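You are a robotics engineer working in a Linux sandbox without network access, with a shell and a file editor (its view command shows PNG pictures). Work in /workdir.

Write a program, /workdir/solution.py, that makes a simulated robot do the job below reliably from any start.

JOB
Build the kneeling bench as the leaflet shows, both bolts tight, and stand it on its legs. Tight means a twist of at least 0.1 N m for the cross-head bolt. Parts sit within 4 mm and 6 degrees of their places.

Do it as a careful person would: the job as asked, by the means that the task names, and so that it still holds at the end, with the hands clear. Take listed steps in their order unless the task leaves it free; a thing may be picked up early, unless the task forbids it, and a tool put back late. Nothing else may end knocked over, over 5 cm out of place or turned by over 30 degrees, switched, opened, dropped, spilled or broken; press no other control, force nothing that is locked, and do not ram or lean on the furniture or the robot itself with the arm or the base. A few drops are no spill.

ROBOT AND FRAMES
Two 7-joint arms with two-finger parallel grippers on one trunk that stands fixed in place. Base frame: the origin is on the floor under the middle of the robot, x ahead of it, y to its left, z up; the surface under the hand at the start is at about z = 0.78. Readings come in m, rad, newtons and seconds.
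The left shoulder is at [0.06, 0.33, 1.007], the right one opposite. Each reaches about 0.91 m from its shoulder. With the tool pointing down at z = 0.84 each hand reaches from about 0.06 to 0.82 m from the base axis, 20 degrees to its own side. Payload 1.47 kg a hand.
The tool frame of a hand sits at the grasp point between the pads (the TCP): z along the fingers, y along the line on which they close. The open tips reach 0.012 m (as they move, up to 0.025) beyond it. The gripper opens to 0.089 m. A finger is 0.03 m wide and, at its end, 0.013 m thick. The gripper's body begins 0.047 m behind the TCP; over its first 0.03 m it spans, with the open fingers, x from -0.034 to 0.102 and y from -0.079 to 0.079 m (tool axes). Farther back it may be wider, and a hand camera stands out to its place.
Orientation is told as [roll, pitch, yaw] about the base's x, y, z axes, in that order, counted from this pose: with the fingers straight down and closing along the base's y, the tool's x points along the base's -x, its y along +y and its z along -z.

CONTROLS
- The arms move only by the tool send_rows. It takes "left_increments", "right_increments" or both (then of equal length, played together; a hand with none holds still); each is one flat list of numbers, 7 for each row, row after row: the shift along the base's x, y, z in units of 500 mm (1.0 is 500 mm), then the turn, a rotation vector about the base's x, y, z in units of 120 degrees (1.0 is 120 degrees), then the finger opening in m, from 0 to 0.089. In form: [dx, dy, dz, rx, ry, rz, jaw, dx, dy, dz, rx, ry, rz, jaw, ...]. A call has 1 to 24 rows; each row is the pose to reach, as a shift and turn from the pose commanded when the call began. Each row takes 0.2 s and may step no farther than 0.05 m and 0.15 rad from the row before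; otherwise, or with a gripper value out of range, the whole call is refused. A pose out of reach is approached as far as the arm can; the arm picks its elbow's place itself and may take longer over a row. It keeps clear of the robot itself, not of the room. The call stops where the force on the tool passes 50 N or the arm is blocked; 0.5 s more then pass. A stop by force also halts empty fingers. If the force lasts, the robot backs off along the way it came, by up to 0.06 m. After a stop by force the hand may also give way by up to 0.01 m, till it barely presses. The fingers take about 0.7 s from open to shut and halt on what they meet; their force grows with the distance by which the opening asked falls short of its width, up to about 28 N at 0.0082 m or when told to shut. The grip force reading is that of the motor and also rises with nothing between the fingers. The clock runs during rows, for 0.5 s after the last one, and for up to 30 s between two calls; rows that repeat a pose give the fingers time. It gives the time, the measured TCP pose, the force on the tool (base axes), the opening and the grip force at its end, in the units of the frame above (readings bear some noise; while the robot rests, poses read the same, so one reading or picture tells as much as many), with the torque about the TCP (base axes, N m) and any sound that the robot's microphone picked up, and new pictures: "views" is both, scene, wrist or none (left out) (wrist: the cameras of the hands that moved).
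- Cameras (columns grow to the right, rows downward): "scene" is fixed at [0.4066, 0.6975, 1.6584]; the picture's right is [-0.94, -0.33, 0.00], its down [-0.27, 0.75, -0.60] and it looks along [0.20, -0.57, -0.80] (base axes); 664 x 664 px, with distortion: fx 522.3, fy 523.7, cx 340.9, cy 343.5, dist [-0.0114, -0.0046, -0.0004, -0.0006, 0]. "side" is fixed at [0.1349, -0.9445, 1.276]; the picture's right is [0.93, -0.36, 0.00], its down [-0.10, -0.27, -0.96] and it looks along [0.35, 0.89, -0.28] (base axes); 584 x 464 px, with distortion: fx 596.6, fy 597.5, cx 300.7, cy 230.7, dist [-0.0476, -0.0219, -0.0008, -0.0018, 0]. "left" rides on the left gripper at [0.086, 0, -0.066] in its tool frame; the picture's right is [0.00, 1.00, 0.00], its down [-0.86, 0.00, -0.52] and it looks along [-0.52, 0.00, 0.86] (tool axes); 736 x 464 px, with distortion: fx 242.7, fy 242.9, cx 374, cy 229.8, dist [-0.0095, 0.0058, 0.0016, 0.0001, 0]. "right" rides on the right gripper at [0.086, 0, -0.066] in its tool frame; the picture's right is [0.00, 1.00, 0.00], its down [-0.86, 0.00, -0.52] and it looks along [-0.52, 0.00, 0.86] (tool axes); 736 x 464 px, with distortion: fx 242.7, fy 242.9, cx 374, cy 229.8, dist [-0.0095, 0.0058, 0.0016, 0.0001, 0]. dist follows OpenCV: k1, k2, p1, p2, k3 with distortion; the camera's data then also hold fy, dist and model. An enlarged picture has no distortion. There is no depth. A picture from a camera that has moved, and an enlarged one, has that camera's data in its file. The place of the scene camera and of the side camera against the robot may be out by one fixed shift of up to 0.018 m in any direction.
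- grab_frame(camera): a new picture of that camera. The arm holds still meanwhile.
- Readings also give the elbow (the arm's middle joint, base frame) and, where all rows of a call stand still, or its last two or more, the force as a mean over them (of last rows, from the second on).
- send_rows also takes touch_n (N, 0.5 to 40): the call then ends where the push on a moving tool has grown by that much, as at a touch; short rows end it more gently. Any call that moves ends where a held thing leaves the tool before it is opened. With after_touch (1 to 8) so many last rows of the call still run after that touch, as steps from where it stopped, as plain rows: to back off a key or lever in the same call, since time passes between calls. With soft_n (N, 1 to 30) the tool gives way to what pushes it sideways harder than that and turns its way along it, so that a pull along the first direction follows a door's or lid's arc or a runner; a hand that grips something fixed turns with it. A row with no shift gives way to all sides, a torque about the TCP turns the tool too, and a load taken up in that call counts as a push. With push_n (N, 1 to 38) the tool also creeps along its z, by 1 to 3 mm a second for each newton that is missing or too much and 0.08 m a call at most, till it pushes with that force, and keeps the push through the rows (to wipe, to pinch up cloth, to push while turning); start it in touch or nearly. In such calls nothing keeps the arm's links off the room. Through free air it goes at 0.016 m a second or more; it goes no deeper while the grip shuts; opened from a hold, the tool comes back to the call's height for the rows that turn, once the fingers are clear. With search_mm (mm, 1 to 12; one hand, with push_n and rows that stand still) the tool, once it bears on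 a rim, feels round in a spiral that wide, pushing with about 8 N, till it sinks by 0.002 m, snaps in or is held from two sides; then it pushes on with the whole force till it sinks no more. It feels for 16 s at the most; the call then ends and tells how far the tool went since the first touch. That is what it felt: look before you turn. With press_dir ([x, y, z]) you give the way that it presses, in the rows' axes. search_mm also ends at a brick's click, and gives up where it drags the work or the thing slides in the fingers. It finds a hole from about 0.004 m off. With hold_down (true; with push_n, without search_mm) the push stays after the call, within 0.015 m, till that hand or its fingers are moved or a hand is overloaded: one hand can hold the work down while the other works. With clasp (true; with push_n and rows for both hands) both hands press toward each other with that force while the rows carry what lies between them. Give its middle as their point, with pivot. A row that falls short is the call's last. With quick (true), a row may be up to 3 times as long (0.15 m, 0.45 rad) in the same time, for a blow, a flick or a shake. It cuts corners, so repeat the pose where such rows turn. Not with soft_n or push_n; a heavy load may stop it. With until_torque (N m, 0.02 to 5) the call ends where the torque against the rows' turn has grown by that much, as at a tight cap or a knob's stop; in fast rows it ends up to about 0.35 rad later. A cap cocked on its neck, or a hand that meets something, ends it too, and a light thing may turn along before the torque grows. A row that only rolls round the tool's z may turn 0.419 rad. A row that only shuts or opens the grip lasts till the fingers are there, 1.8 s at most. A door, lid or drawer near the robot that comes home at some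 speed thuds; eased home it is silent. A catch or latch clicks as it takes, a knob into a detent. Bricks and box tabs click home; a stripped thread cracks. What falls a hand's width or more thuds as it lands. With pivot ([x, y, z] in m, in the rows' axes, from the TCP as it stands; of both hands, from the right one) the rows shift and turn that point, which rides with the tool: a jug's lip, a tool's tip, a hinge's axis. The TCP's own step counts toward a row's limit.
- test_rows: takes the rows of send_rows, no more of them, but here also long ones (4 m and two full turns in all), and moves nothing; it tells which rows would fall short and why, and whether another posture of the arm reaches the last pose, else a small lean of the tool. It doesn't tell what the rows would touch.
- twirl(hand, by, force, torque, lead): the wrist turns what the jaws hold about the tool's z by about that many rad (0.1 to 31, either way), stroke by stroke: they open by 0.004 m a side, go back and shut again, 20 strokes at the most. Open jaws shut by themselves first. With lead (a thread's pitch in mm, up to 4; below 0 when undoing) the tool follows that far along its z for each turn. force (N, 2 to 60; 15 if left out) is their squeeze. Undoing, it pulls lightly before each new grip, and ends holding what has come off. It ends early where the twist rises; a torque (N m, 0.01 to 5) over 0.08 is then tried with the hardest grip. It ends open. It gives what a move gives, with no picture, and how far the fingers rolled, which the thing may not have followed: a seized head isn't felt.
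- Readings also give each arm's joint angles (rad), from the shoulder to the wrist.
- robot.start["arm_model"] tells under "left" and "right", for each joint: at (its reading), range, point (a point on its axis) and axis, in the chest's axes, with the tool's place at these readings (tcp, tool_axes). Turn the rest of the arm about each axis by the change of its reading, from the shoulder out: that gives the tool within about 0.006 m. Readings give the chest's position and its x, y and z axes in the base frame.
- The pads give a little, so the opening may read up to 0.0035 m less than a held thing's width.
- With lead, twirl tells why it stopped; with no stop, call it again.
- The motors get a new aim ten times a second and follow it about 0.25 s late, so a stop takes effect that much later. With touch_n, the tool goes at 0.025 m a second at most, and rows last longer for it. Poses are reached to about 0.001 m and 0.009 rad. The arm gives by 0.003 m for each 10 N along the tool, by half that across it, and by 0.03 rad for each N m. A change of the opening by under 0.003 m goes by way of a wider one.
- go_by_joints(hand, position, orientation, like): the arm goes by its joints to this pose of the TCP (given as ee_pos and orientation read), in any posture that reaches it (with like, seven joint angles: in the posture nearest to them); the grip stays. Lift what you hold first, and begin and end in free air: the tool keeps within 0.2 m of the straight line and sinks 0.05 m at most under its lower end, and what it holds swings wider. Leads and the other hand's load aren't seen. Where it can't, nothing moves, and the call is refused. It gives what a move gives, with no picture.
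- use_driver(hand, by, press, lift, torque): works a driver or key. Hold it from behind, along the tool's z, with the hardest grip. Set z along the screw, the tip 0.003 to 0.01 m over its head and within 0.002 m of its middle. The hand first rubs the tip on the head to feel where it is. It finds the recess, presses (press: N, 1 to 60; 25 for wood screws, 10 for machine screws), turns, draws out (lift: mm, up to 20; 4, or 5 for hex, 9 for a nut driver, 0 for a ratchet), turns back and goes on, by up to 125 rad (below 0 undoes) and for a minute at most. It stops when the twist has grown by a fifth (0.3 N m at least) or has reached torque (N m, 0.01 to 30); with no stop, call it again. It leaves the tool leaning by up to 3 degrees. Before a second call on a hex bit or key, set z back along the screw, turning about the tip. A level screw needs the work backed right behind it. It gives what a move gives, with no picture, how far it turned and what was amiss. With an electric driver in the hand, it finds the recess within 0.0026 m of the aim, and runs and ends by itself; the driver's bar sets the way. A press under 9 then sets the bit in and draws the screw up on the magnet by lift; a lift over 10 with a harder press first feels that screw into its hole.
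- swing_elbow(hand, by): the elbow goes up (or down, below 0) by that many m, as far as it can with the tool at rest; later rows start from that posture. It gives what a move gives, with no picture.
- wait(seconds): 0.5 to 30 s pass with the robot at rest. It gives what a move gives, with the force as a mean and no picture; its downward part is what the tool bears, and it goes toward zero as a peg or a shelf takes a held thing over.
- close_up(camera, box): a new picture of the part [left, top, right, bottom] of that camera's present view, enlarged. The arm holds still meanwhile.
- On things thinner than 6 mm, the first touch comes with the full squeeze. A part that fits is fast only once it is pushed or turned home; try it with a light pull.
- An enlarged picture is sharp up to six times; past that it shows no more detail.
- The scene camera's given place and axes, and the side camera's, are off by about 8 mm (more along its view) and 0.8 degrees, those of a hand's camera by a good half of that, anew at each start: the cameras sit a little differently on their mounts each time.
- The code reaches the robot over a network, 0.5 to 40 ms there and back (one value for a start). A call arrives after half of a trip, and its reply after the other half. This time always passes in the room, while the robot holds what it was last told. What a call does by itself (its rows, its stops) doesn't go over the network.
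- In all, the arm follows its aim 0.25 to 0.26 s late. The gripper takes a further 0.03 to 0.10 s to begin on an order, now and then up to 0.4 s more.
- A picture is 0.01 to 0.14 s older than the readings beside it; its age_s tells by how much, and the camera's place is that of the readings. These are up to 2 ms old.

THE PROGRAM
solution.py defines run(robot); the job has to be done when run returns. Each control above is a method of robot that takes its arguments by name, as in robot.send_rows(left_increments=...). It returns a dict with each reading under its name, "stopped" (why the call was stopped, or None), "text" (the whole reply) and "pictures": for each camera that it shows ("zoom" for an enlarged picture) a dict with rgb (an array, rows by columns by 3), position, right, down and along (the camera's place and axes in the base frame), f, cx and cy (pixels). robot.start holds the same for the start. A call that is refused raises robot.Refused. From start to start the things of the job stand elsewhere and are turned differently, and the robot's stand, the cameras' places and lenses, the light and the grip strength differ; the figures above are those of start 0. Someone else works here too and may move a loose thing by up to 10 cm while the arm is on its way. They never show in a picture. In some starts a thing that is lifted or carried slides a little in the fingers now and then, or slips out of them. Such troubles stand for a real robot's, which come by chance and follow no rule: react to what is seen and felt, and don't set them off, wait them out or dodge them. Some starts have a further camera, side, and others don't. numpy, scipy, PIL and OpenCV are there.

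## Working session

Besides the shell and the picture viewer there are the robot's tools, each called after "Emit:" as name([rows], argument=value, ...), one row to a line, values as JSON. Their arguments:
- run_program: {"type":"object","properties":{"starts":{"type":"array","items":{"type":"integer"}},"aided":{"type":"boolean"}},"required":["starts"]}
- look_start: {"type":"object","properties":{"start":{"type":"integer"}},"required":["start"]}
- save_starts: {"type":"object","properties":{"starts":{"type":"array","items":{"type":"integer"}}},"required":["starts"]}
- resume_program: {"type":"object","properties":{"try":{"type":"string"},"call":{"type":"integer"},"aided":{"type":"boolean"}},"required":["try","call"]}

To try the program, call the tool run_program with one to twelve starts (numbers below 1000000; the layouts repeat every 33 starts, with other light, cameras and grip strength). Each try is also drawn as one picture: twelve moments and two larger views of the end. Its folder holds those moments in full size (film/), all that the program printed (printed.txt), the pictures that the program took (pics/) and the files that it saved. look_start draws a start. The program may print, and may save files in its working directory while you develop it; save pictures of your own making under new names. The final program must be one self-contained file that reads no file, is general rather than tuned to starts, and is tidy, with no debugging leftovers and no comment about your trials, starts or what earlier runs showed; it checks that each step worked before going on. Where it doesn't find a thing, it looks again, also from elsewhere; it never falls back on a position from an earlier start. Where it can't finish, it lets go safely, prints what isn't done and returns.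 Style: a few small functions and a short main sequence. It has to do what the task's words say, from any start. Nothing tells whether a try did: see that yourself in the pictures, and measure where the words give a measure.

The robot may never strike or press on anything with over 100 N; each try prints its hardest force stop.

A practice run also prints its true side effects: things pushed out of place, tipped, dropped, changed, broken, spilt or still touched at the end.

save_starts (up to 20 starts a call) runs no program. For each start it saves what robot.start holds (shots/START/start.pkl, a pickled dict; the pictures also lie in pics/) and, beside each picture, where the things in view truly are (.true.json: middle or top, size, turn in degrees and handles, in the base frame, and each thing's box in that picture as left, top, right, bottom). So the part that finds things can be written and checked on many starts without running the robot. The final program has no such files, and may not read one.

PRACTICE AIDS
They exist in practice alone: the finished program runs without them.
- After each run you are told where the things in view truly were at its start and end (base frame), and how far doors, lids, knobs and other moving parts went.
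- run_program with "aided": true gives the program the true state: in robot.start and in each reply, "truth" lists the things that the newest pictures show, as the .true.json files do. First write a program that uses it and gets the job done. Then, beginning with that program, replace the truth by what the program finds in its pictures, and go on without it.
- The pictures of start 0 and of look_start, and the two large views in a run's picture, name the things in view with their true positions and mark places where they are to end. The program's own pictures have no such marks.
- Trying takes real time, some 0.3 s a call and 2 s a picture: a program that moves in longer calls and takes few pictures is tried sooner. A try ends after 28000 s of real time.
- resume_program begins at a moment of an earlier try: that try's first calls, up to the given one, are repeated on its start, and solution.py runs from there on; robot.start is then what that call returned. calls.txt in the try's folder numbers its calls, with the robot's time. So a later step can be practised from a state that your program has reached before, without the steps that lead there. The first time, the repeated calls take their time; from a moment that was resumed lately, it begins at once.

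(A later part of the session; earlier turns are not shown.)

Emit:
run_program(starts=[32,360,351,353,300,304,308,312,316,330,331,335])

```text
start 32: the program ran to its end; ended at 895 s after 506 calls; force stops 0; side effects: none; picture: runs/059_start32/film.png
truly, at the start (base frame, m): bench seat middle [0.439, 0.05, 0.79], turned -91.0 degrees; bench leg middle [0.62, 0.186, 0.881], turned -89.0 degrees; bench leg middle [0.622, 0.116, 0.881], turned 91.0 degrees; locking bar middle [0.692, 0.397, 0.789], turned -44.0 degrees; cross-head bolt middle [0.745, 0.068, 0.799], turned 36.0 degrees; cross-head bolt middle [0.623, -0.003, 0.799], turned -50.0 degrees; electric cross screwdriver middle [0.391, 0.364, 0.939], turned -5.0 degrees; cross screwdriver middle [0.474, 0.358, 0.881], turned -5.0 degrees; way bar (green end pushed in: it drives in; red: o middle [0.39, 0.359, 0.888], slid to 0.005 (shut -0.005, open 0.005); electric cross screwdriver shaft middle [0.391, 0.365, 0.835], turned to 0.0 degrees (shut 0.0, open 360.0); tool block middle [0.433, 0.362, 0.815], turned -5.0 degrees; leg holder middle [0.621, 0.126, 0.795], turned -89.0 degrees
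truly, at the end (base frame, m): bench seat middle [0.437, 0.05, 0.79], turned -91.0 degrees; bench leg middle [0.44, 0.21, 0.875], turned -91.0 degrees; bench leg middle [0.435, -0.11, 0.875], turned -91.0 degrees; locking bar middle [0.437, 0.05, 0.819], turned 89.0 degrees; cross-head bolt middle [0.479, -0.041, 0.804], turned 158.0 degrees; cross-head bolt middle [0.439, 0.135, 0.818], turned -141.0 degrees; electric cross screwdriver middle [0.391, 0.364, 0.939], turned -5.0 degrees; way bar (green end pushed in: it drives in; red: o middle [0.39, 0.359, 0.888], slid to 0.005 (shut -0.005, open 0.005); cross screwdriver middle [0.474, 0.358, 0.881], turned -5.0 degrees; electric cross screwdriver shaft middle [0.391, 0.365, 0.835], turned to 0.0 degrees (shut 0.0, open 360.0); tool block middle [0.433, 0.362, 0.815], turned -5.0 degrees
truly, parts that move: way bar (green end pushed in: it drives in; red: o slides from -5 (shut) to 5 (open) mm: 5 at the start, 5 to 5 on the way, 5 at the end; electric cross screwdriver shaft turns from 0 (shut) to 360 (open) degrees: 0 at the start, 0 to 0 on the way, 0 at the end; left prop table drawer slides from 0 (shut) to 705 (open) mm: 0 at the start, 0 to 0 on the way, 0 at the end; right prop table drawer slides from 0 (shut) to 705 (open) mm: 0 at the start, 0 to 0 on the way, 0 at the end
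Trouble with putting the bolts in: the left arm stopped: stopped in row 1 (left hand): the held thing left the tool; the commanded pose is now the measured one
Trouble with putting the bolts in: no hand can get at the bolt
Trouble with putting the bolts in: no hand can get at the bolt
Trouble with putting the bolts in: no hand can get at the bolt
Trouble with putting the bolts in: no hand can get at the bolt
Trouble with putting the bolts in: no hand can get at the bolt
Trouble with putting the bolts in: no hand can get at the bolt
Trouble with putting the bolts in: no hand can get at the bolt
Trouble with putting the bolts in: no hand can get at the bolt
Trouble with putting the bolts in: no hand can get at the bolt
Not done: putting the bolts in, tightening the bolts, putting the driver back, standing the bench up

start 360: the program ran to its end; ended at 1064 s after 721 calls; force stops 0; side effects: none; picture: runs/059_start360/film.png
truly, at the start (base frame, m): bench seat middle [0.454, 0.117, 0.79], turned -91.0 degrees; bench leg middle [0.67, 0.156, 0.881], turned -93.0 degrees; bench leg middle [0.666, 0.086, 0.881], turned 87.0 degrees; locking bar middle [0.666, 0.402, 0.789], turned 2.0 degrees; cross-head bolt middle [0.645, 0.32, 0.799], turned 113.0 degrees; cross-head bolt middle [0.738, 0.313, 0.799], turned -57.0 degrees; electric cross screwdriver middle [0.544, 0.481, 0.939], turned 2.0 degrees; way bar (green end pushed in: it drives in; red: o middle [0.544, 0.477, 0.888], slid to 0.005 (shut -0.005, open 0.005); electric cross screwdriver shaft middle [0.544, 0.482, 0.835], turned to 0.0 degrees (shut 0.0, open 360.0); cross screwdriver middle [0.628, 0.485, 0.881], turned 2.0 degrees; tool block middle [0.587, 0.484, 0.815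], turned 2.0 degrees; leg holder middle [0.667, 0.096, 0.795], turned -93.0 degrees
truly, at the end (base frame, m): bench seat middle [0.456, 0.116, 0.941], turned -91.0 degrees; bench leg middle [0.447, 0.277, 0.857], turned -91.0 degrees; bench leg middle [0.44, -0.043, 0.857], turned -91.0 degrees; locking bar middle [0.451, 0.116, 0.913], turned -91.0 degrees; cross-head bolt middle [0.455, 0.201, 0.919], turned 56.0 degrees; cross-head bolt middle [0.451, 0.031, 0.919], turned -131.0 degrees; electric cross screwdriver middle [0.544, 0.481, 0.939], turned 2.0 degrees; way bar (green end pushed in: it drives in; red: o middle [0.545, 0.477, 0.888], slid to 0.005 (shut -0.005, open 0.005); electric cross screwdriver shaft middle [0.544, 0.482, 0.835], turned to -0.0 degrees (shut 0.0, open 360.0); cross screwdriver middle [0.627, 0.484, 0.881], turned 16.0 degrees; tool block middle [0.587, 0.484, 0.815], turned 2.0 degrees
truly, parts that move: way bar (green end pushed in: it drives in; red: o slides from -5 (shut) to 5 (open) mm: 5 at the start, 5 to 5 on the way, 5 at the end; electric cross screwdriver shaft turns from 0 (shut) to 360 (open) degrees: 0 at the start, 0 to 0 on the way, -0 at the end; left prop table drawer slides from 0 (shut) to 705 (open) mm: 0 at the start, 0 to 0 on the way, 0 at the end
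Trouble with fitting the locking bar: the right arm stopped: out of reach
Trouble with fitting the locking bar: the right arm stopped: out of reach
Trouble with fitting the locking bar: the right arm stopped: out of reach
Trouble with fitting the locking bar: the right arm stopped: out of reach
Trouble with fitting the locking bar: the right arm stopped: out of reach
Trouble with fitting the locking bar: the right arm stopped: out of reach
The bench is built, its bolts are tight and it stands on its legs.

start 351: the program ran to its end; ended at 915 s after 592 calls; force stops 0; side effects: none; picture: runs/059_start351/film.png
truly, at the start (base frame, m): bench seat middle [0.422, 0.106, 0.79], turned -92.0 degrees; bench leg middle [0.623, 0.216, 0.881], turned -91.0 degrees; bench leg middle [0.621, 0.146, 0.881], turned 89.0 degrees; locking bar middle [0.634, 0.379, 0.789], turned -4.0 degrees; cross-head bolt middle [0.697, 0.018, 0.799], turned 93.0 degrees; cross-head bolt middle [0.738, 0.31, 0.799], turned -74.0 degrees; electric cross screwdriver middle [0.391, 0.512, 0.939], turned -12.0 degrees; cross screwdriver middle [0.473, 0.495, 0.881], turned -12.0 degrees; way bar (green end pushed in: it drives in; red: o middle [0.39, 0.507, 0.888], slid to 0.005 (shut -0.005, open 0.005); electric cross screwdriver shaft middle [0.391, 0.513, 0.835], turned to 0.0 degrees (shut 0.0, open 360.0); tool block middle [0.432, 0.504, 0.815], turned -12.0 degrees; leg holder middle [0.621, 0.156, 0.795], turned -91.0 degrees
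truly, at the end (base frame, m): bench seat middle [0.42, 0.103, 0.79], turned -93.0 degrees; bench leg middle [0.427, 0.263, 0.875], turned -93.0 degrees; bench leg middle [0.412, -0.057, 0.875], turned -93.0 degrees; locking bar middle [0.419, 0.103, 0.819], turned 87.0 degrees; cross-head bolt middle [0.415, 0.018, 0.813], turned -127.0 degrees; cross-head bolt middle [0.424, 0.188, 0.812], turned -95.0 degrees; electric cross screwdriver middle [0.391, 0.512, 0.939], turned -12.0 degrees; way bar (green end pushed in: it drives in; red: o middle [0.39, 0.507, 0.888], slid to 0.005 (shut -0.005, open 0.005); cross screwdriver middle [0.475, 0.493, 0.881], turned -28.0 degrees; electric cross screwdriver shaft middle [0.391, 0.513, 0.835], turned to -0.0 degrees (shut 0.0, open 360.0); tool block middle [0.432, 0.504, 0.815], turned -12.0 degrees
truly, parts that move: way bar (green end pushed in: it drives in; red: o slides from -5 (shut) to 5 (open) mm: 5 at the start, 5 to 5 on the way, 5 at the end; electric cross screwdriver shaft turns from 0 (shut) to 360 (open) degrees: 0 at the start, -0.1 to 0 on the way, -0 at the end; left prop table drawer slides from 0 (shut) to 705 (open) mm: 0 at the start, 0 to 0 on the way, 0 at the end
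Trouble with putting the driver back: no hand can get at the driver
Trouble with putting the driver back: no hand can get at the driver
Trouble with standing the bench up: no hand can turn the bench
Trouble with standing the bench up: no hand can turn the bench
Trouble with standing the bench up: no hand can turn the bench
Trouble with standing the bench up: no hand can turn the bench
Trouble with standing the bench up: no hand can turn the bench
Trouble with standing the bench up: no hand can turn the bench
Trouble with standing the bench up: no hand can turn the bench
Trouble with standing the bench up: no hand can turn the bench
Not done: standing the bench up

start 353: the program ran to its end; ended at 993 s after 660 calls; force stops 0; side effects: none; picture: runs/059_start353/film.png
truly, at the start (base frame, m): bench seat middle [0.407, 0.155, 0.79], turned -91.0 degrees; bench leg middle [0.592, 0.19, 0.881], turned -88.0 degrees; bench leg middle [0.595, 0.12, 0.881], turned 92.0 degrees; locking bar middle [0.627, 0.441, 0.789], turned 0.0 degrees; cross-head bolt middle [0.656, 0.362, 0.799], turned -36.0 degrees; cross-head bolt middle [0.521, 0.382, 0.799], turned 156.0 degrees; electric cross screwdriver middle [0.389, 0.531, 0.939], turned 17.0 degrees; way bar (green end pushed in: it drives in; red: o middle [0.391, 0.527, 0.888], slid to 0.005 (shut -0.005, open 0.005); cross screwdriver middle [0.469, 0.557, 0.881], turned 17.0 degrees; electric cross screwdriver shaft middle [0.389, 0.532, 0.835], turned to 0.0 degrees (shut 0.0, open 360.0); tool block middle [0.429, 0.545, 0.815], turned 17.0 degrees; leg holder middle [0.594, 0.13, 0.795], turned -88.0 degrees
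truly, at the end (base frame, m): bench seat middle [0.404, 0.156, 0.941], turned -90.0 degrees; bench leg middle [0.392, 0.316, 0.857], turned -90.0 degrees; bench leg middle [0.394, -0.004, 0.857], turned -90.0 degrees; locking bar middle [0.401, 0.156, 0.913], turned 90.0 degrees; cross-head bolt middle [0.401, 0.241, 0.919], turned -119.0 degrees; cross-head bolt middle [0.402, 0.071, 0.919], turned -26.0 degrees; electric cross screwdriver middle [0.389, 0.531, 0.939], turned 17.0 degrees; way bar (green end pushed in: it drives in; red: o middle [0.391, 0.527, 0.888], slid to 0.005 (shut -0.005, open 0.005); cross screwdriver middle [0.469, 0.556, 0.881], turned 30.0 degrees; electric cross screwdriver shaft middle [0.389, 0.532, 0.835], turned to -0.0 degrees (shut 0.0, open 360.0); tool block middle [0.429, 0.545, 0.815], turned 17.0 degrees
truly, parts that move: way bar (green end pushed in: it drives in; red: o slides from -5 (shut) to 5 (open) mm: 5 at the start, 5 to 5 on the way, 5 at the end; electric cross screwdriver shaft turns from 0 (shut) to 360 (open) degrees: 0 at the start, 0 to 0 on the way, -0 at the end; left prop table drawer slides from 0 (shut) to 705 (open) mm: 0 at the start, 0 to 0 on the way, 0 at the end
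Trouble with fitting the locking bar: the left arm stopped: stopped in row 6 (left hand): the held thing left the tool; the commanded pose is now the measured one
Trouble with fitting the locking bar: the left arm stopped: stopped in row 1 (left hand): the held thing left the tool; the commanded pose is now the measured one
The bench is built, its bolts are tight and it stands on its legs.

start 300: the program ran to its end; ended at 999 s after 662 calls; force stops 0; side effects: none; picture: runs/059_start300/film.png
truly, at the start (base frame, m): bench seat middle [0.392, 0.019, 0.79], turned 92.0 degrees; bench leg middle [0.587, 0.192, 0.881], turned -93.0 degrees; bench leg middle [0.584, 0.122, 0.881], turned 87.0 degrees; locking bar middle [0.615, 0.284, 0.789], turned -2.0 degrees; cross-head bolt middle [0.72, 0.086, 0.799], turned 125.0 degrees; cross-head bolt middle [0.722, 0.387, 0.799], turned 30.0 degrees; electric cross screwdriver middle [0.432, 0.449, 0.939], turned -20.0 degrees; way bar (green end pushed in: it drives in; red: o middle [0.43, 0.445, 0.888], slid to 0.005 (shut -0.005, open 0.005); electric cross screwdriver shaft middle [0.432, 0.45, 0.835], turned to 0.0 degrees (shut 0.0, open 360.0); cross screwdriver middle [0.51, 0.421, 0.881], turned -20.0 degrees; tool block middle [0.472, 0.435, 0.815], turned -20.0 degrees; leg holder middle [0.584, 0.132, 0.795], turned -93.0 degrees; flaxseed eye pillow middle [0.626, -0.375, 0.792]
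truly, at the end (base frame, m): bench seat middle [0.388, 0.022, 0.941], turned 93.0 degrees; bench leg middle [0.369, 0.181, 0.857], turned -87.0 degrees; bench leg middle [0.385, -0.138, 0.857], turned -87.0 degrees; locking bar middle [0.384, 0.022, 0.913], turned 93.0 degrees; cross-head bolt middle [0.39, -0.063, 0.919], turned 22.0 degrees; cross-head bolt middle [0.381, 0.107, 0.919], turned 146.0 degrees; electric cross screwdriver middle [0.432, 0.449, 0.939], turned -20.0 degrees; way bar (green end pushed in: it drives in; red: o middle [0.43, 0.445, 0.888], slid to 0.005 (shut -0.005, open 0.005); cross screwdriver middle [0.513, 0.419, 0.881], turned -34.0 degrees; electric cross screwdriver shaft middle [0.432, 0.45, 0.835], turned to -0.1 degrees (shut 0.0, open 360.0); tool block middle [0.472, 0.435, 0.815], turned -20.0 degrees
truly, parts that move: way bar (green end pushed in: it drives in; red: o slides from -5 (shut) to 5 (open) mm: 5 at the start, 5 to 5 on the way, 5 at the end; electric cross screwdriver shaft turns from 0 (shut) to 360 (open) degrees: 0 at the start, -0.1 to 0 on the way, -0.1 at the end; left prop table drawer slides from 0 (shut) to 705 (open) mm: 0 at the start, 0 to 0 on the way, 0 at the end; right prop table drawer slides from 0 (shut) to 705 (open) mm: 0 at the start, 0 to 0 on the way, 0 at the end
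The bench is built, its bolts are tight and it stands on its legs.

start 304: the program ran to its end; ended at 1105 s after 754 calls; force stops 0; side effects: none; picture: runs/059_start304/film.png
truly, at the start (base frame, m): bench seat middle [0.449, 0.094, 0.79], turned -91.0 degrees; bench leg middle [0.682, 0.287, 0.881], turned -101.0 degrees; bench leg middle [0.668, 0.218, 0.881], turned 79.0 degrees; locking bar middle [0.71, 0.379, 0.789], turned -2.0 degrees; cross-head bolt middle [0.592, 0.025, 0.799], turned -154.0 degrees; cross-head bolt middle [0.78, 0.09, 0.799], turned 158.0 degrees; electric cross screwdriver middle [0.546, 0.469, 0.939], turned 15.0 degrees; way bar (green end pushed in: it drives in; red: o middle [0.547, 0.464, 0.888], slid to 0.005 (shut -0.005, open 0.005); electric cross screwdriver shaft middle [0.546, 0.47, 0.835], turned to 0.0 degrees (shut 0.0, open 360.0); cross screwdriver middle [0.627, 0.491, 0.881], turned 15.0 degrees; leg holder middle [0.67, 0.228, 0.795], turned -101.0 degrees; tool block middle [0.587, 0.481, 0.815], turned 15.0 degrees; flaxseed eye pillow middle [0.676, -0.325, 0.792]
truly, at the end (base frame, m): bench seat middle [0.447, 0.095, 0.941], turned -91.0 degrees; bench leg middle [0.438, 0.255, 0.857], turned -91.0 degrees; bench leg middle [0.432, -0.065, 0.857], turned -91.0 degrees; locking bar middle [0.442, 0.095, 0.913], turned 89.0 degrees; cross-head bolt middle [0.442, 0.01, 0.919], turned -100.0 degrees; cross-head bolt middle [0.445, 0.18, 0.919], turned 38.0 degrees; electric cross screwdriver middle [0.545, 0.468, 0.939], turned 14.0 degrees; way bar (green end pushed in: it drives in; red: o middle [0.546, 0.464, 0.888], slid to 0.005 (shut -0.005, open 0.005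); electric cross screwdriver shaft middle [0.546, 0.469, 0.835], turned to 0.0 degrees (shut 0.0, open 360.0); cross screwdriver middle [0.63, 0.49, 0.881], turned 1.0 degrees; tool block middle [0.587, 0.481, 0.815], turned 15.0 degrees
truly, parts that move: way bar (green end pushed in: it drives in; red: o slides from -5 (shut) to 5 (open) mm: 5 at the start, 5 to 5 on the way, 5 at the end; electric cross screwdriver shaft turns from 0 (shut) to 360 (open) degrees: 0 at the start, 0 to 0.1 on the way, 0 at the end; left prop table drawer slides from 0 (shut) to 705 (open) mm: 0 at the start, 0 to 0 on the way, 0 at the end; right prop table drawer slides from 0 (shut) to 705 (open) mm: 0 at the start, 0 to 0 on the way, 0 at the end
The bench is built, its bolts are tight and it stands on its legs.

start 308: the program ran to its end; ended at 1052 s after 710 calls; force stops 0; side effects: none; picture: runs/059_start308/film.png
truly, at the start (base frame, m): bench seat middle [0.375, 0.165, 0.79], turned -94.0 degrees; bench leg middle [0.607, 0.24, 0.881], turned -67.0 degrees; bench leg middle [0.635, 0.175, 0.881], turned 113.0 degrees; locking bar middle [0.572, 0.435, 0.789], turned 2.0 degrees; cross-head bolt middle [0.492, 0.118, 0.799], turned -91.0 degrees; cross-head bolt middle [0.627, 0.342, 0.799], turned 37.0 degrees; electric cross screwdriver middle [0.341, 0.514, 0.939], turned 2.0 degrees; way bar (green end pushed in: it drives in; red: o middle [0.341, 0.51, 0.888], slid to 0.005 (shut -0.005, open 0.005); cross screwdriver middle [0.424, 0.519, 0.881], turned 2.0 degrees; electric cross screwdriver shaft middle [0.341, 0.515, 0.835], turned to 0.0 degrees (shut 0.0, open 360.0); tool block middle [0.383, 0.517, 0.815], turned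 2.0 degrees; flaxseed eye pillow middle [0.576, -0.275, 0.792]; leg holder middle [0.631, 0.184, 0.795], turned -67.0 degrees
truly, at the end (base frame, m): bench seat middle [0.368, 0.128, 0.941], turned -91.0 degrees; bench leg middle [0.352, -0.032, 0.857], turned -92.0 degrees; bench leg middle [0.361, 0.288, 0.857], turned -92.0 degrees; locking bar middle [0.364, 0.129, 0.913], turned 88.0 degrees; cross-head bolt middle [0.368, 0.213, 0.919], turned -56.0 degrees; electric cross screwdriver middle [0.341, 0.514, 0.939], turned 2.0 degrees; way bar (green end pushed in: it drives in; red: o middle [0.341, 0.51, 0.888], slid to 0.005 (shut -0.005, open 0.005); cross screwdriver middle [0.428, 0.52, 0.881], turned 16.0 degrees; electric cross screwdriver shaft middle [0.341, 0.515, 0.835], turned to 0.0 degrees (shut 0.0, open 360.0); tool block middle [0.383, 0.517, 0.815], turned 2.0 degrees
truly, parts that move: way bar (green end pushed in: it drives in; red: o slides from -5 (shut) to 5 (open) mm: 5 at the start, 5 to 5 on the way, 5 at the end; electric cross screwdriver shaft turns from 0 (shut) to 360 (open) degrees: 0 at the start, 0 to 0 on the way, 0 at the end; left prop table drawer slides from 0 (shut) to 705 (open) mm: 0 at the start, 0 to 0 on the way, 0 at the end
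The bench is built, its bolts are tight and it stands on its legs.

start 312: the program ran to its end; ended at 924 s after 618 calls; force stops 0; side effects: none; picture: runs/059_start312/film.png
truly, at the start (base frame, m): bench seat middle [0.327, 0.023, 0.79], turned -84.0 degrees; bench leg middle [0.547, 0.189, 0.881], turned -96.0 degrees; bench leg middle [0.54, 0.119, 0.881], turned 84.0 degrees; locking bar middle [0.554, 0.279, 0.789], turned 0.0 degrees; cross-head bolt middle [0.597, -0.029, 0.799], turned 71.0 degrees; cross-head bolt middle [0.622, 0.328, 0.799], turned 121.0 degrees; electric cross screwdriver middle [0.372, 0.378, 0.939], turned 34.0 degrees; way bar (green end pushed in: it drives in; red: o middle [0.375, 0.374, 0.888], slid to 0.005 (shut -0.005, open 0.005); cross screwdriver middle [0.441, 0.426, 0.881], turned 34.0 degrees; electric cross screwdriver shaft middle [0.372, 0.378, 0.835], turned to 0.0 degrees (shut 0.0, open 360.0); tool block middle [0.407, 0.402, 0.815], turned 34.0 degrees; leg holder middle [0.541, 0.129, 0.795], turned -96.0 degrees; flaxseed eye pillow middle [0.526, -0.425, 0.792]
truly, at the end (base frame, m): bench seat middle [0.324, 0.02, 0.941], turned -92.0 degrees; bench leg middle [0.319, 0.181, 0.857], turned -92.0 degrees; bench leg middle [0.307, -0.139, 0.857], turned -92.0 degrees; locking bar middle [0.321, 0.02, 0.913], turned 88.0 degrees; electric cross screwdriver middle [0.372, 0.378, 0.939], turned 34.0 degrees; cross screwdriver middle [0.44, 0.428, 0.881], turned 16.0 degrees; way bar (green end pushed in: it drives in; red: o middle [0.375, 0.374, 0.888], slid to 0.005 (shut -0.005, open 0.005); electric cross screwdriver shaft middle [0.372, 0.378, 0.835], turned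 to -0.0 degrees (shut 0.0, open 360.0); tool block middle [0.407, 0.402, 0.815], turned 34.0 degrees; flaxseed eye pillow middle [0.526, -0.425, 0.792]
truly, parts that move: way bar (green end pushed in: it drives in; red: o slides from -5 (shut) to 5 (open) mm: 5 at the start, 5 to 5 on the way, 5 at the end; electric cross screwdriver shaft turns from 0 (shut) to 360 (open) degrees: 0 at the start, 0 to 0 on the way, -0 at the end; right prop table drawer slides from 0 (shut) to 705 (open) mm: 0 at the start, 0 to 0 on the way, 0 at the end
The bench is built, its bolts are tight and it stands on its legs.

start 316: the program ran to its end; ended at 1325 s after 882 calls; force stops 0; side effects: none; picture: runs/059_start316/film.png
truly, at the start (base frame, m): bench seat middle [0.461, -0.333, 0.79], turned -138.0 degrees; bench leg middle [0.702, -0.371, 0.881], turned -134.0 degrees; bench leg middle [0.653, -0.421, 0.881], turned 46.0 degrees; locking bar middle [0.776, -0.216, 0.789], turned -42.0 degrees; cross-head bolt middle [0.719, -0.24, 0.799], turned 141.0 degrees; cross-head bolt middle [0.692, -0.261, 0.799], turned 35.0 degrees; flaxseed eye pillow middle [0.319, -0.778, 0.792]; leg holder middle [0.66, -0.414, 0.795], turned -134.0 degrees
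truly, at the end (base frame, m): bench seat middle [0.462, -0.333, 0.941], turned -137.0 degrees; bench leg middle [0.337, -0.432, 0.857], turned -137.0 degrees; bench leg middle [0.572, -0.216, 0.857], turned -137.0 degrees; locking bar middle [0.459, -0.33, 0.913], turned 43.0 degrees; cross-head bolt middle [0.523, -0.273, 0.919], turned 65.0 degrees; cross-head bolt middle [0.398, -0.388, 0.919], turned 80.0 degrees; flaxseed eye pillow middle [0.319, -0.778, 0.792]
truly, parts that move: way bar (green end pushed in: it drives in; red: o slides from -5 (shut) to 5 (open) mm: 5 at the start, 5 to 5 on the way, 5 at the end; electric cross screwdriver shaft turns from 0 (shut) to 360 (open) degrees: 0 at the start, -0.2 to 0 on the way, -0.2 at the end; left prop table drawer slides from 0 (shut) to 705 (open) mm: 0 at the start, 0 to 0 on the way, 0 at the end; right prop table drawer slides from 0 (shut) to 705 (open) mm: 0 at the start, 0 to 0 on the way, 0 at the end
Trouble with standing the bench up: the right arm stopped: stopped in row 9 (right hand): the held thing left the tool; the commanded pose is now the measured one
The bench is built, its bolts are tight and it stands on its legs.

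start 330: the program ran to its end; ended at 973 s after 630 calls; force stops 0; side effects: none; picture: runs/059_start330/film.png
truly, at the start (base frame, m): bench seat middle [0.45, 0.1, 0.79], turned -91.0 degrees; bench leg middle [0.668, 0.158, 0.881], turned -73.0 degrees; bench leg middle [0.689, 0.091, 0.881], turned 107.0 degrees; locking bar middle [0.622, 0.421, 0.789], turned -1.0 degrees; cross-head bolt middle [0.708, 0.304, 0.799], turned -24.0 degrees; cross-head bolt middle [0.628, 0.343, 0.799], turned -42.0 degrees; electric cross screwdriver middle [0.438, 0.501, 0.939], turned 11.0 degrees; way bar (green end pushed in: it drives in; red: o middle [0.439, 0.496, 0.888], slid to 0.005 (shut -0.005, open 0.005); cross screwdriver middle [0.52, 0.518, 0.881], turned 11.0 degrees; leg holder middle [0.686, 0.101, 0.795], turned -73.0 degrees; electric cross screwdriver shaft middle [0.438, 0.502, 0.835], turned to 0.0 degrees (shut 0.0, open 360.0); flaxseed eye pillow middle [0.676, -0.325, 0.792]; tool block middle [0.48, 0.51, 0.815], turned 11.0 degrees
truly, at the end (base frame, m): bench seat middle [0.447, 0.101, 0.941], turned -91.0 degrees; bench leg middle [0.432, -0.059, 0.857], turned -91.0 degrees; bench leg middle [0.438, 0.261, 0.857], turned -91.0 degrees; locking bar middle [0.443, 0.101, 0.913], turned 89.0 degrees; cross-head bolt middle [0.445, 0.186, 0.919], turned -110.0 degrees; electric cross screwdriver middle [0.438, 0.501, 0.939], turned 11.0 degrees; way bar (green end pushed in: it drives in; red: o middle [0.439, 0.496, 0.888], slid to 0.005 (shut -0.005, open 0.005); cross screwdriver middle [0.523, 0.517, 0.881], turned 4.0 degrees; electric cross screwdriver shaft middle [0.438, 0.502, 0.835], turned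 to -0.0 degrees (shut 0.0, open 360.0); tool block middle [0.48, 0.51, 0.815], turned 11.0 degrees
truly, parts that move: way bar (green end pushed in: it drives in; red: o slides from -5 (shut) to 5 (open) mm: 5 at the start, 5 to 5 on the way, 5 at the end; electric cross screwdriver shaft turns from 0 (shut) to 360 (open) degrees: 0 at the start, 0 to 0 on the way, -0 at the end; left prop table drawer slides from 0 (shut) to 705 (open) mm: 0 at the start, 0 to 0 on the way, 0 at the end; right prop table drawer slides from 0 (shut) to 705 (open) mm: 0 at the start, 0 to 0 on the way, 0 at the end
The bench is built, its bolts are tight and it stands on its legs.

start 331: the program ran to its end; ended at 995 s after 688 calls; force stops 0; side effects: none; picture: runs/059_start331/film.png
truly, at the start (base frame, m): bench seat middle [0.308, -0.177, 0.79], turned -88.0 degrees; bench leg middle [0.516, -0.075, 0.881], turned -91.0 degrees; bench leg middle [0.515, -0.145, 0.881], turned 89.0 degrees; locking bar middle [0.596, 0.088, 0.789], turned -3.0 degrees; cross-head bolt middle [0.438, -0.012, 0.799], turned -157.0 degrees; cross-head bolt middle [0.482, -0.262, 0.799], turned 70.0 degrees; electric cross screwdriver middle [0.352, 0.173, 0.939], turned 0.0 degrees; cross screwdriver middle [0.435, 0.175, 0.881], turned 0.0 degrees; way bar (green end pushed in: it drives in; red: o middle [0.352, 0.169, 0.888], slid to 0.005 (shut -0.005, open 0.005); electric cross screwdriver shaft middle [0.352, 0.174, 0.835], turned to 0.0 degrees (shut 0.0, open 360.0); tool block middle [0.394, 0.174, 0.815], turned 0.0 degrees; leg holder middle [0.515, -0.135, 0.795], turned -91.0 degrees; left prop table drawer middle [0.572, 0.038, 0.663], slid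 to 0.0 (shut 0.0, open 0.705)
truly, at the end (base frame, m): bench seat middle [0.303, -0.137, 0.941], turned -88.0 degrees; bench leg middle [0.296, -0.298, 0.857], turned -88.0 degrees; bench leg middle [0.288, 0.022, 0.857], turned -88.0 degrees; locking bar middle [0.3, -0.138, 0.913], turned 91.0 degrees; cross-head bolt middle [0.298, -0.053, 0.919], turned 100.0 degrees; cross-head bolt middle [0.303, -0.223, 0.919], turned 126.0 degrees; electric cross screwdriver middle [0.352, 0.173, 0.939], turned 0.0 degrees; way bar (green end pushed in: it drives in; red: o middle [0.352, 0.169, 0.888], slid to 0.005 (shut -0.005, open 0.005); cross screwdriver middle [0.439, 0.174, 0.881], turned -15.0 degrees; electric cross screwdriver shaft middle [0.352, 0.174, 0.835], turned to -0.0 degrees (shut 0.0, open 360.0); tool block middle [0.394, 0.174, 0.815], turned 0.0 degrees; flaxseed eye pillow middle [0.526, -0.625, 0.792]
truly, parts that move: way bar (green end pushed in: it drives in; red: o slides from -5 (shut) to 5 (open) mm: 5 at the start, 5 to 5 on the way, 5 at the end; electric cross screwdriver shaft turns from 0 (shut) to 360 (open) degrees: 0 at the start, 0 to 0 on the way, -0 at the end; left prop table drawer slides from 0 (shut) to 705 (open) mm: 0 at the start, 0 to 0 on the way, 0 at the end; right prop table drawer slides from 0 (shut) to 705 (open) mm: 0 at the start, 0 to 0 on the way, 0 at the end
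The bench is built, its bolts are tight and it stands on its legs.

start 335: the program ran to its end; ended at 1024 s after 687 calls; force stops 0; side effects: none; picture: runs/059_start335/film.png
truly, at the start (base frame, m): bench seat middle [0.368, 0.051, 0.79], turned -90.0 degrees; bench leg middle [0.595, 0.137, 0.881], turned -87.0 degrees; bench leg middle [0.599, 0.067, 0.881], turned 93.0 degrees; locking bar middle [0.678, 0.356, 0.789], turned 34.0 degrees; cross-head bolt middle [0.474, 0.227, 0.799], turned 85.0 degrees; cross-head bolt middle [0.598, -0.045, 0.799], turned 46.0 degrees; electric cross screwdriver middle [0.339, 0.35, 0.939], turned 2.0 degrees; cross screwdriver middle [0.42, 0.354, 0.881], turned 2.0 degrees; way bar (green end pushed in: it drives in; red: o middle [0.338, 0.345, 0.888], slid to 0.005 (shut -0.005, open 0.005); electric cross screwdriver shaft middle [0.337, 0.35, 0.835], turned to 0.6 degrees (shut 0.0, open 360.0); tool block middle [0.379, 0.352, 0.815], turned 2.0 degrees; flaxseed eye pillow middle [0.576, -0.425, 0.792]; leg holder middle [0.598, 0.077, 0.795], turned -87.0 degrees
truly, at the end (base frame, m): bench seat middle [0.365, 0.049, 0.941], turned -90.0 degrees; bench leg middle [0.353, 0.21, 0.857], turned -90.0 degrees; bench leg middle [0.354, -0.11, 0.857], turned -90.0 degrees; locking bar middle [0.361, 0.049, 0.913], turned 90.0 degrees; cross-head bolt middle [0.362, -0.036, 0.919], turned -45.0 degrees; cross-head bolt middle [0.362, 0.134, 0.919], turned -107.0 degrees; electric cross screwdriver middle [0.339, 0.35, 0.939], turned 2.0 degrees; way bar (green end pushed in: it drives in; red: o middle [0.338, 0.345, 0.888], slid to 0.005 (shut -0.005, open 0.005); cross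 screwdriver middle [0.423, 0.354, 0.881], turned 16.0 degrees; tool block middle [0.379, 0.352, 0.815], turned 2.0 degrees
truly, parts that move: way bar (green end pushed in: it drives in; red: o slides from -5 (shut) to 5 (open) mm: 5 at the start, 5 to 5 on the way, 5 at the end; electric cross screwdriver shaft turns from 0 (shut) to 360 (open) degrees: 0.6 at the start, 0.6 to 0.6 on the way, 0.6 at the end
The bench is built, its bolts are tight and it stands on its legs.
```

```bash
cd /workdir; tail -45 runs/059_start351/calls.txt | cut -c1-200; ls runs/059_start351/pics/*.png | tail -40 | xargs -n1 basename | tr '\n' ' '; cat picmap.py mont.py
```

```text
548 836.9 s send_rows
549 837.8 s send_rows
550 837.8 s close_up
551 837.9 s close_up
552 839.6 s send_rows
553 839.7 s close_up
554 839.7 s close_up
555 840.7 s send_rows
556 840.7 s close_up
557 840.8 s close_up
558 841.0 s grab_frame
559 843.5 s send_rows
560 844.2 s send_rows
561 846.0 s send_rows
562 847.9 s send_rows
563 850.3 s send_rows
564 851.2 s send_rows
565 853.0 s send_rows
566 853.0 s grab_frame
567 853.0 s close_up
568 855.2 s send_rows
569 857.3 s send_rows
570 859.5 s send_rows
571 859.5 s grab_frame
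572 859.5 s close_up
573 860.3 s send_rows
574 861.5 s send_rows
575 861.5 s grab_frame
576 861.6 s close_up
577 867.3 s send_rows
578 867.4 s grab_frame
579 867.4 s close_up
580 868.4 s send_rows
581 869.4 s send_rows
582 869.4 s grab_frame
583 869.4 s close_up
584 876.9 s send_rows
585 877.6 s send_rows
586 877.6 s grab_frame
587 877.7 s close_up
588 892.5 s send_rows
589 892.6 s grab_frame
590 892.6 s close_up
591 913.0 s send_rows
592 915.2 s send_rows
411_zoom.png 412_zoom.png 413_left.png 490_left.png 491_zoom.png 495_left.png 496_left.png 497_zoom.png 503_zoom.png 504_zoom.png 506_zoom.png 507_zoom.png 509_zoom.png 510_zoom.png 511_left.png 588_left.png 589_zoom.png 593_left.png 594_zoom.png 600_zoom.png 601_zoom.png 603_zoom.png 604_zoom.png 606_zoom.png 607_zoom.png 608_left.png 617_left.png 618_zoom.png 622_left.png 623_zoom.png 626_left.png 627_zoom.png 629_left.png 630_zoom.png 633_left.png 634_zoom.png 637_left.png 638_zoom.png 641_left.png 642_zoom.png import sys,glob,json,os
def pics(run):
    run=sorted(glob.glob(f'/workdir/runs/{run}*'))[-1]
    fs=sorted([f for f in glob.glob(run+'/pics/*.png') if not os.path.basename(f).startswith('000')],key=lambda f:int(os.path.basename(f).split('_')[0]))
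    calls=[l.split() for l in open(run+'/calls.txt') if l.split()[3] in('grab_frame','close_up')]
    return [(f,int(c[0]),float(c[1])) for f,c in zip(fs,calls)]
if __name__=='__main__':
    print(' '.join(f"{os.path.basename(f)[:-4]}@{t:.0f}" for f,c,t in pics(sys.argv[1]) if float(sys.argv[2])<=t<=float(sys.argv[3])))
import sys,glob,cv2,numpy as np
def mont(files,out='/workdir/pics/m.png',cols=3,w=600):
    ims=[]
    for f in files:
        im=cv2.imread(f) if isinstance(f,str) else f
        s=min(w/im.shape[1], w*464/736/im.shape[0]) if im.shape[1]>1.3*im.shape[0] else w/im.shape[1]
        im=cv2.resize(im,None,fx=s,fy=s,interpolation=cv2.INTER_AREA)
        if isinstance(f,str): cv2.putText(im,f.split('/')[-1][:-4],(4,16),0,.5,(0,255,255),1)
        ims.append(im)
    H=max(i.shape[0] for i in ims); rows=-(-len(ims)//cols)
    M=np.zeros((H*rows,w*cols,3),np.uint8)
    for k,i in enumerate(ims): M[k//cols*H:k//cols*H+i.shape[0],k%cols*w:k%cols*w+min(w,i.shape[1])]=i[:,:w]
    cv2.imwrite(out,M)
if __name__=='__main__':
    run=sorted(glob.glob(f'/workdir/runs/{sys.argv[1]}*'))[-1]
    fs=[sorted(glob.glob(f'{run}/pics/{int(n):03d}_*.png'))[0] for n in sys.argv[4:]]
    mont(fs,cols=int(sys.argv[2]),w=int(sys.argv[3]))
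```

```bash
cd /workdir; sed -n '/^def refit/,/^def locate/p' src/f_sight.py src/e_fit.py; sed -n '/^def search_fallen/,/^def /p;/^def find(/,/^def /p' src/e_fit.py | head -80
```

```text
def refit(rig, views, part, motions, rounds=9, toned=False):
    """Fit a part, with all that rides on it, and leave it there; gives the match."""
    motion, match, _ = fit(rig, views, with_riders(rig, part), motions, part.middle, rounds, toned)
    part.put(motion @ part.pose, part.carrier)
    return match


def likeliest(rig, views, part, starts, pivot=None, toned=False):
    """Fit a part from several starts (a pose, motions and a handicap) and leave it in the best; gives match and number."""
    fits = []
    for number, (pose, motions, handicap) in enumerate(starts):
        part.put(pose, part.carrier)
        centre = part.middle if pivot is None else pivot
        motion, match, count = fit(rig, views, with_riders(rig, part), motions, centre, toned=toned)
        fits.append(((match - handicap - BY_CHANCE) * np.sqrt(count), match, number, motion @ pose))
    _, match, number, pose = max(fits, key=first)
    part.put(pose, part.carrier)
    return match, number


def both_ways(part, pose):
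    """A pose and, unless the part would look the same, that pose turned half round the vertical."""
    same = part.kind.turns % 2 == 0 and pose.z[2] > 0.99
    return [pose] if same else [pose, pose.turned(UP * np.pi, pose @ part.kind.boxes[0][0])]


def search(rig, views, part, area, half):
    """Put a part where the views show it best within an area, at its present height; true if it is there."""
    found = [(0.0, part.pose)]
    others = np.concatenate([other.boxes for other in rig.parts if other.kind.looks] + [np.zeros((0, 4, 3))])
    for score, guess in guesses(rig, views, part, area, half, 5):
        for pose in both_ways(part, guess):
            part.put(pose)
            match = refit(rig, views, part, level_motions(0.01, 0.012 / part.size), 5, toned=True)
            if np.all(gaps(part.boxes, others) > -0.006):
                found.append((match * np.cbrt(score), part.pose))
    part.put(max(found, key=first)[1])
    match = refit(rig, views, part, level_motions(0.005, 0.008 / part.size), toned=True)
    return len(found) > 1 and match > part.kind.looks.least


def rests_there(rig, part, pose):
    """Whether a part could stay in a pose: on the table, not inside anything, and with something under its middle."""
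    own, others = placed(part.kind.boxes, pose), rig.boxes(part)
    under = Pose(at_height(own[0, 0], corners_of(own)[:, 2].min()))
    return ((rig.front.inv @ under.p)[1] < 0.1 and gaps(own, others).min() > (-0.04 if part.kind is SEAT else -0.006)
            and (part.kind is SEAT or gaps(placed(box(0.001, 0.001, 0.005), under), others).min() < 0))


def resting_places(rig, views, part, area, half):
    """Likely poses within an area for a part that stands as it did, or rests on the table or on a low thing."""
    boxes, before = rig.boxes(part), part.pose
    tops = np.unique(np.round((boxes[:, 0, 2] + np.abs(boxes[:, 1:, 2]).sum(1)) / 0.004)) * 0.004
    tops = tops[tops < TABLE + (0.01 if part.kind is SEAT else 0.05)]
    for rest in [before] + [flat(UP * top, heading(before.x)) @ rest for rest in part.kind.rests for top in tops]:
        part.put(rest)
        poses = [pose for _, pose in guesses(rig, views, part, area, half, 40, 0.1) if rests_there(rig, part, pose)]
        yield from (pose for guess in poses[:5] for pose in both_ways(part, guess))


def search_fallen(rig, views, part, area, half):
    """Put a part where the views show it best within an area, however it has come to rest; true if it is there."""
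    before, middle, found = part.pose, part.middle, []
    for pose in list(resting_places(rig, views, part, area, half)):
        part.put(pose)
        toned = refit(rig, views, part, level_motions(0.01, 0.012 / part.size), 5, toned=True)
        reach = np.clip(0.2 * part.size, 0.004, 0.02)
        motion, match, count = fit(rig, views, with_riders(rig, part), level_motions(reach, 0.008 / part.size), part.middle, 7)
        found.append(((toned + match - 2 * BY_CHANCE) * np.sqrt(count), motion @ part.pose))
    best = [pose for _, pose in sorted(found, key=first)[::-1]] + [before]
    starts = [(best[0], level_motions(0.003, 0.003 / part.size), 0)]
    starts += [(pose, all_motions(0.015, 0.12), 0.06) for pose in best[:3 * (part.kind is not BOLT)]]
    match, _ = likeliest(rig, views, part, starts)
    unmoved = part.kind is not BOLT and length(part.middle - middle) < 0.005
    least = SURE - 0.06 if unmoved else SURE - 0.02 if part.kind in (BOLT, SEAT) else SURE + 0.05
    if match < least:
        part.put(before)
    return match >= least
def search_fallen(rig, views, part, area, half):
    """Put a part where the views show it best within an area, however it has come to rest; true if it is there."""
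    before, middle, found = part.pose, part.middle, []
    for pose in list(resting_places(rig, views, part, area, half)):
        part.put(pose)
        toned = refit(rig, views, part, level_motions(0.01, 0.012 / part.size), 5, toned=True)
        reach = np.clip(0.2 * part.size, 0.004, 0.02)
        motion, match, count = fit(rig, views, with_riders(rig, part), level_motions(reach, 0.008 / part.size), part.middle, 7)
        found.append(((toned + match - 2 * BY_CHANCE) * np.sqrt(count), motion @ part.pose))
    best = [pose for _, pose in sorted(found, key=first)[::-1]] + [before]
    starts = [(best[0], level_motions(0.003, 0.003 / part.size), 0)]
    starts += [(pose, all_motions(0.015, 0.12), 0.06) for pose in best[:3 * (part.kind is not BOLT)]]
    match, _ = likeliest(rig, views, part, starts)
    unmoved = part.kind is not BOLT and length(part.middle - middle) < 0.005
    least = SURE - 0.06 if unmoved else SURE - 0.02 if part.kind in (BOLT, SEAT) else SURE + 0.05
    if match < least:
        part.put(before)
    return match >= least
```

```bash
cd /workdir; python mont.py 059_start351 3 520 617 618 622 623 626 627 637 638 641
```

```text
(no output)
```

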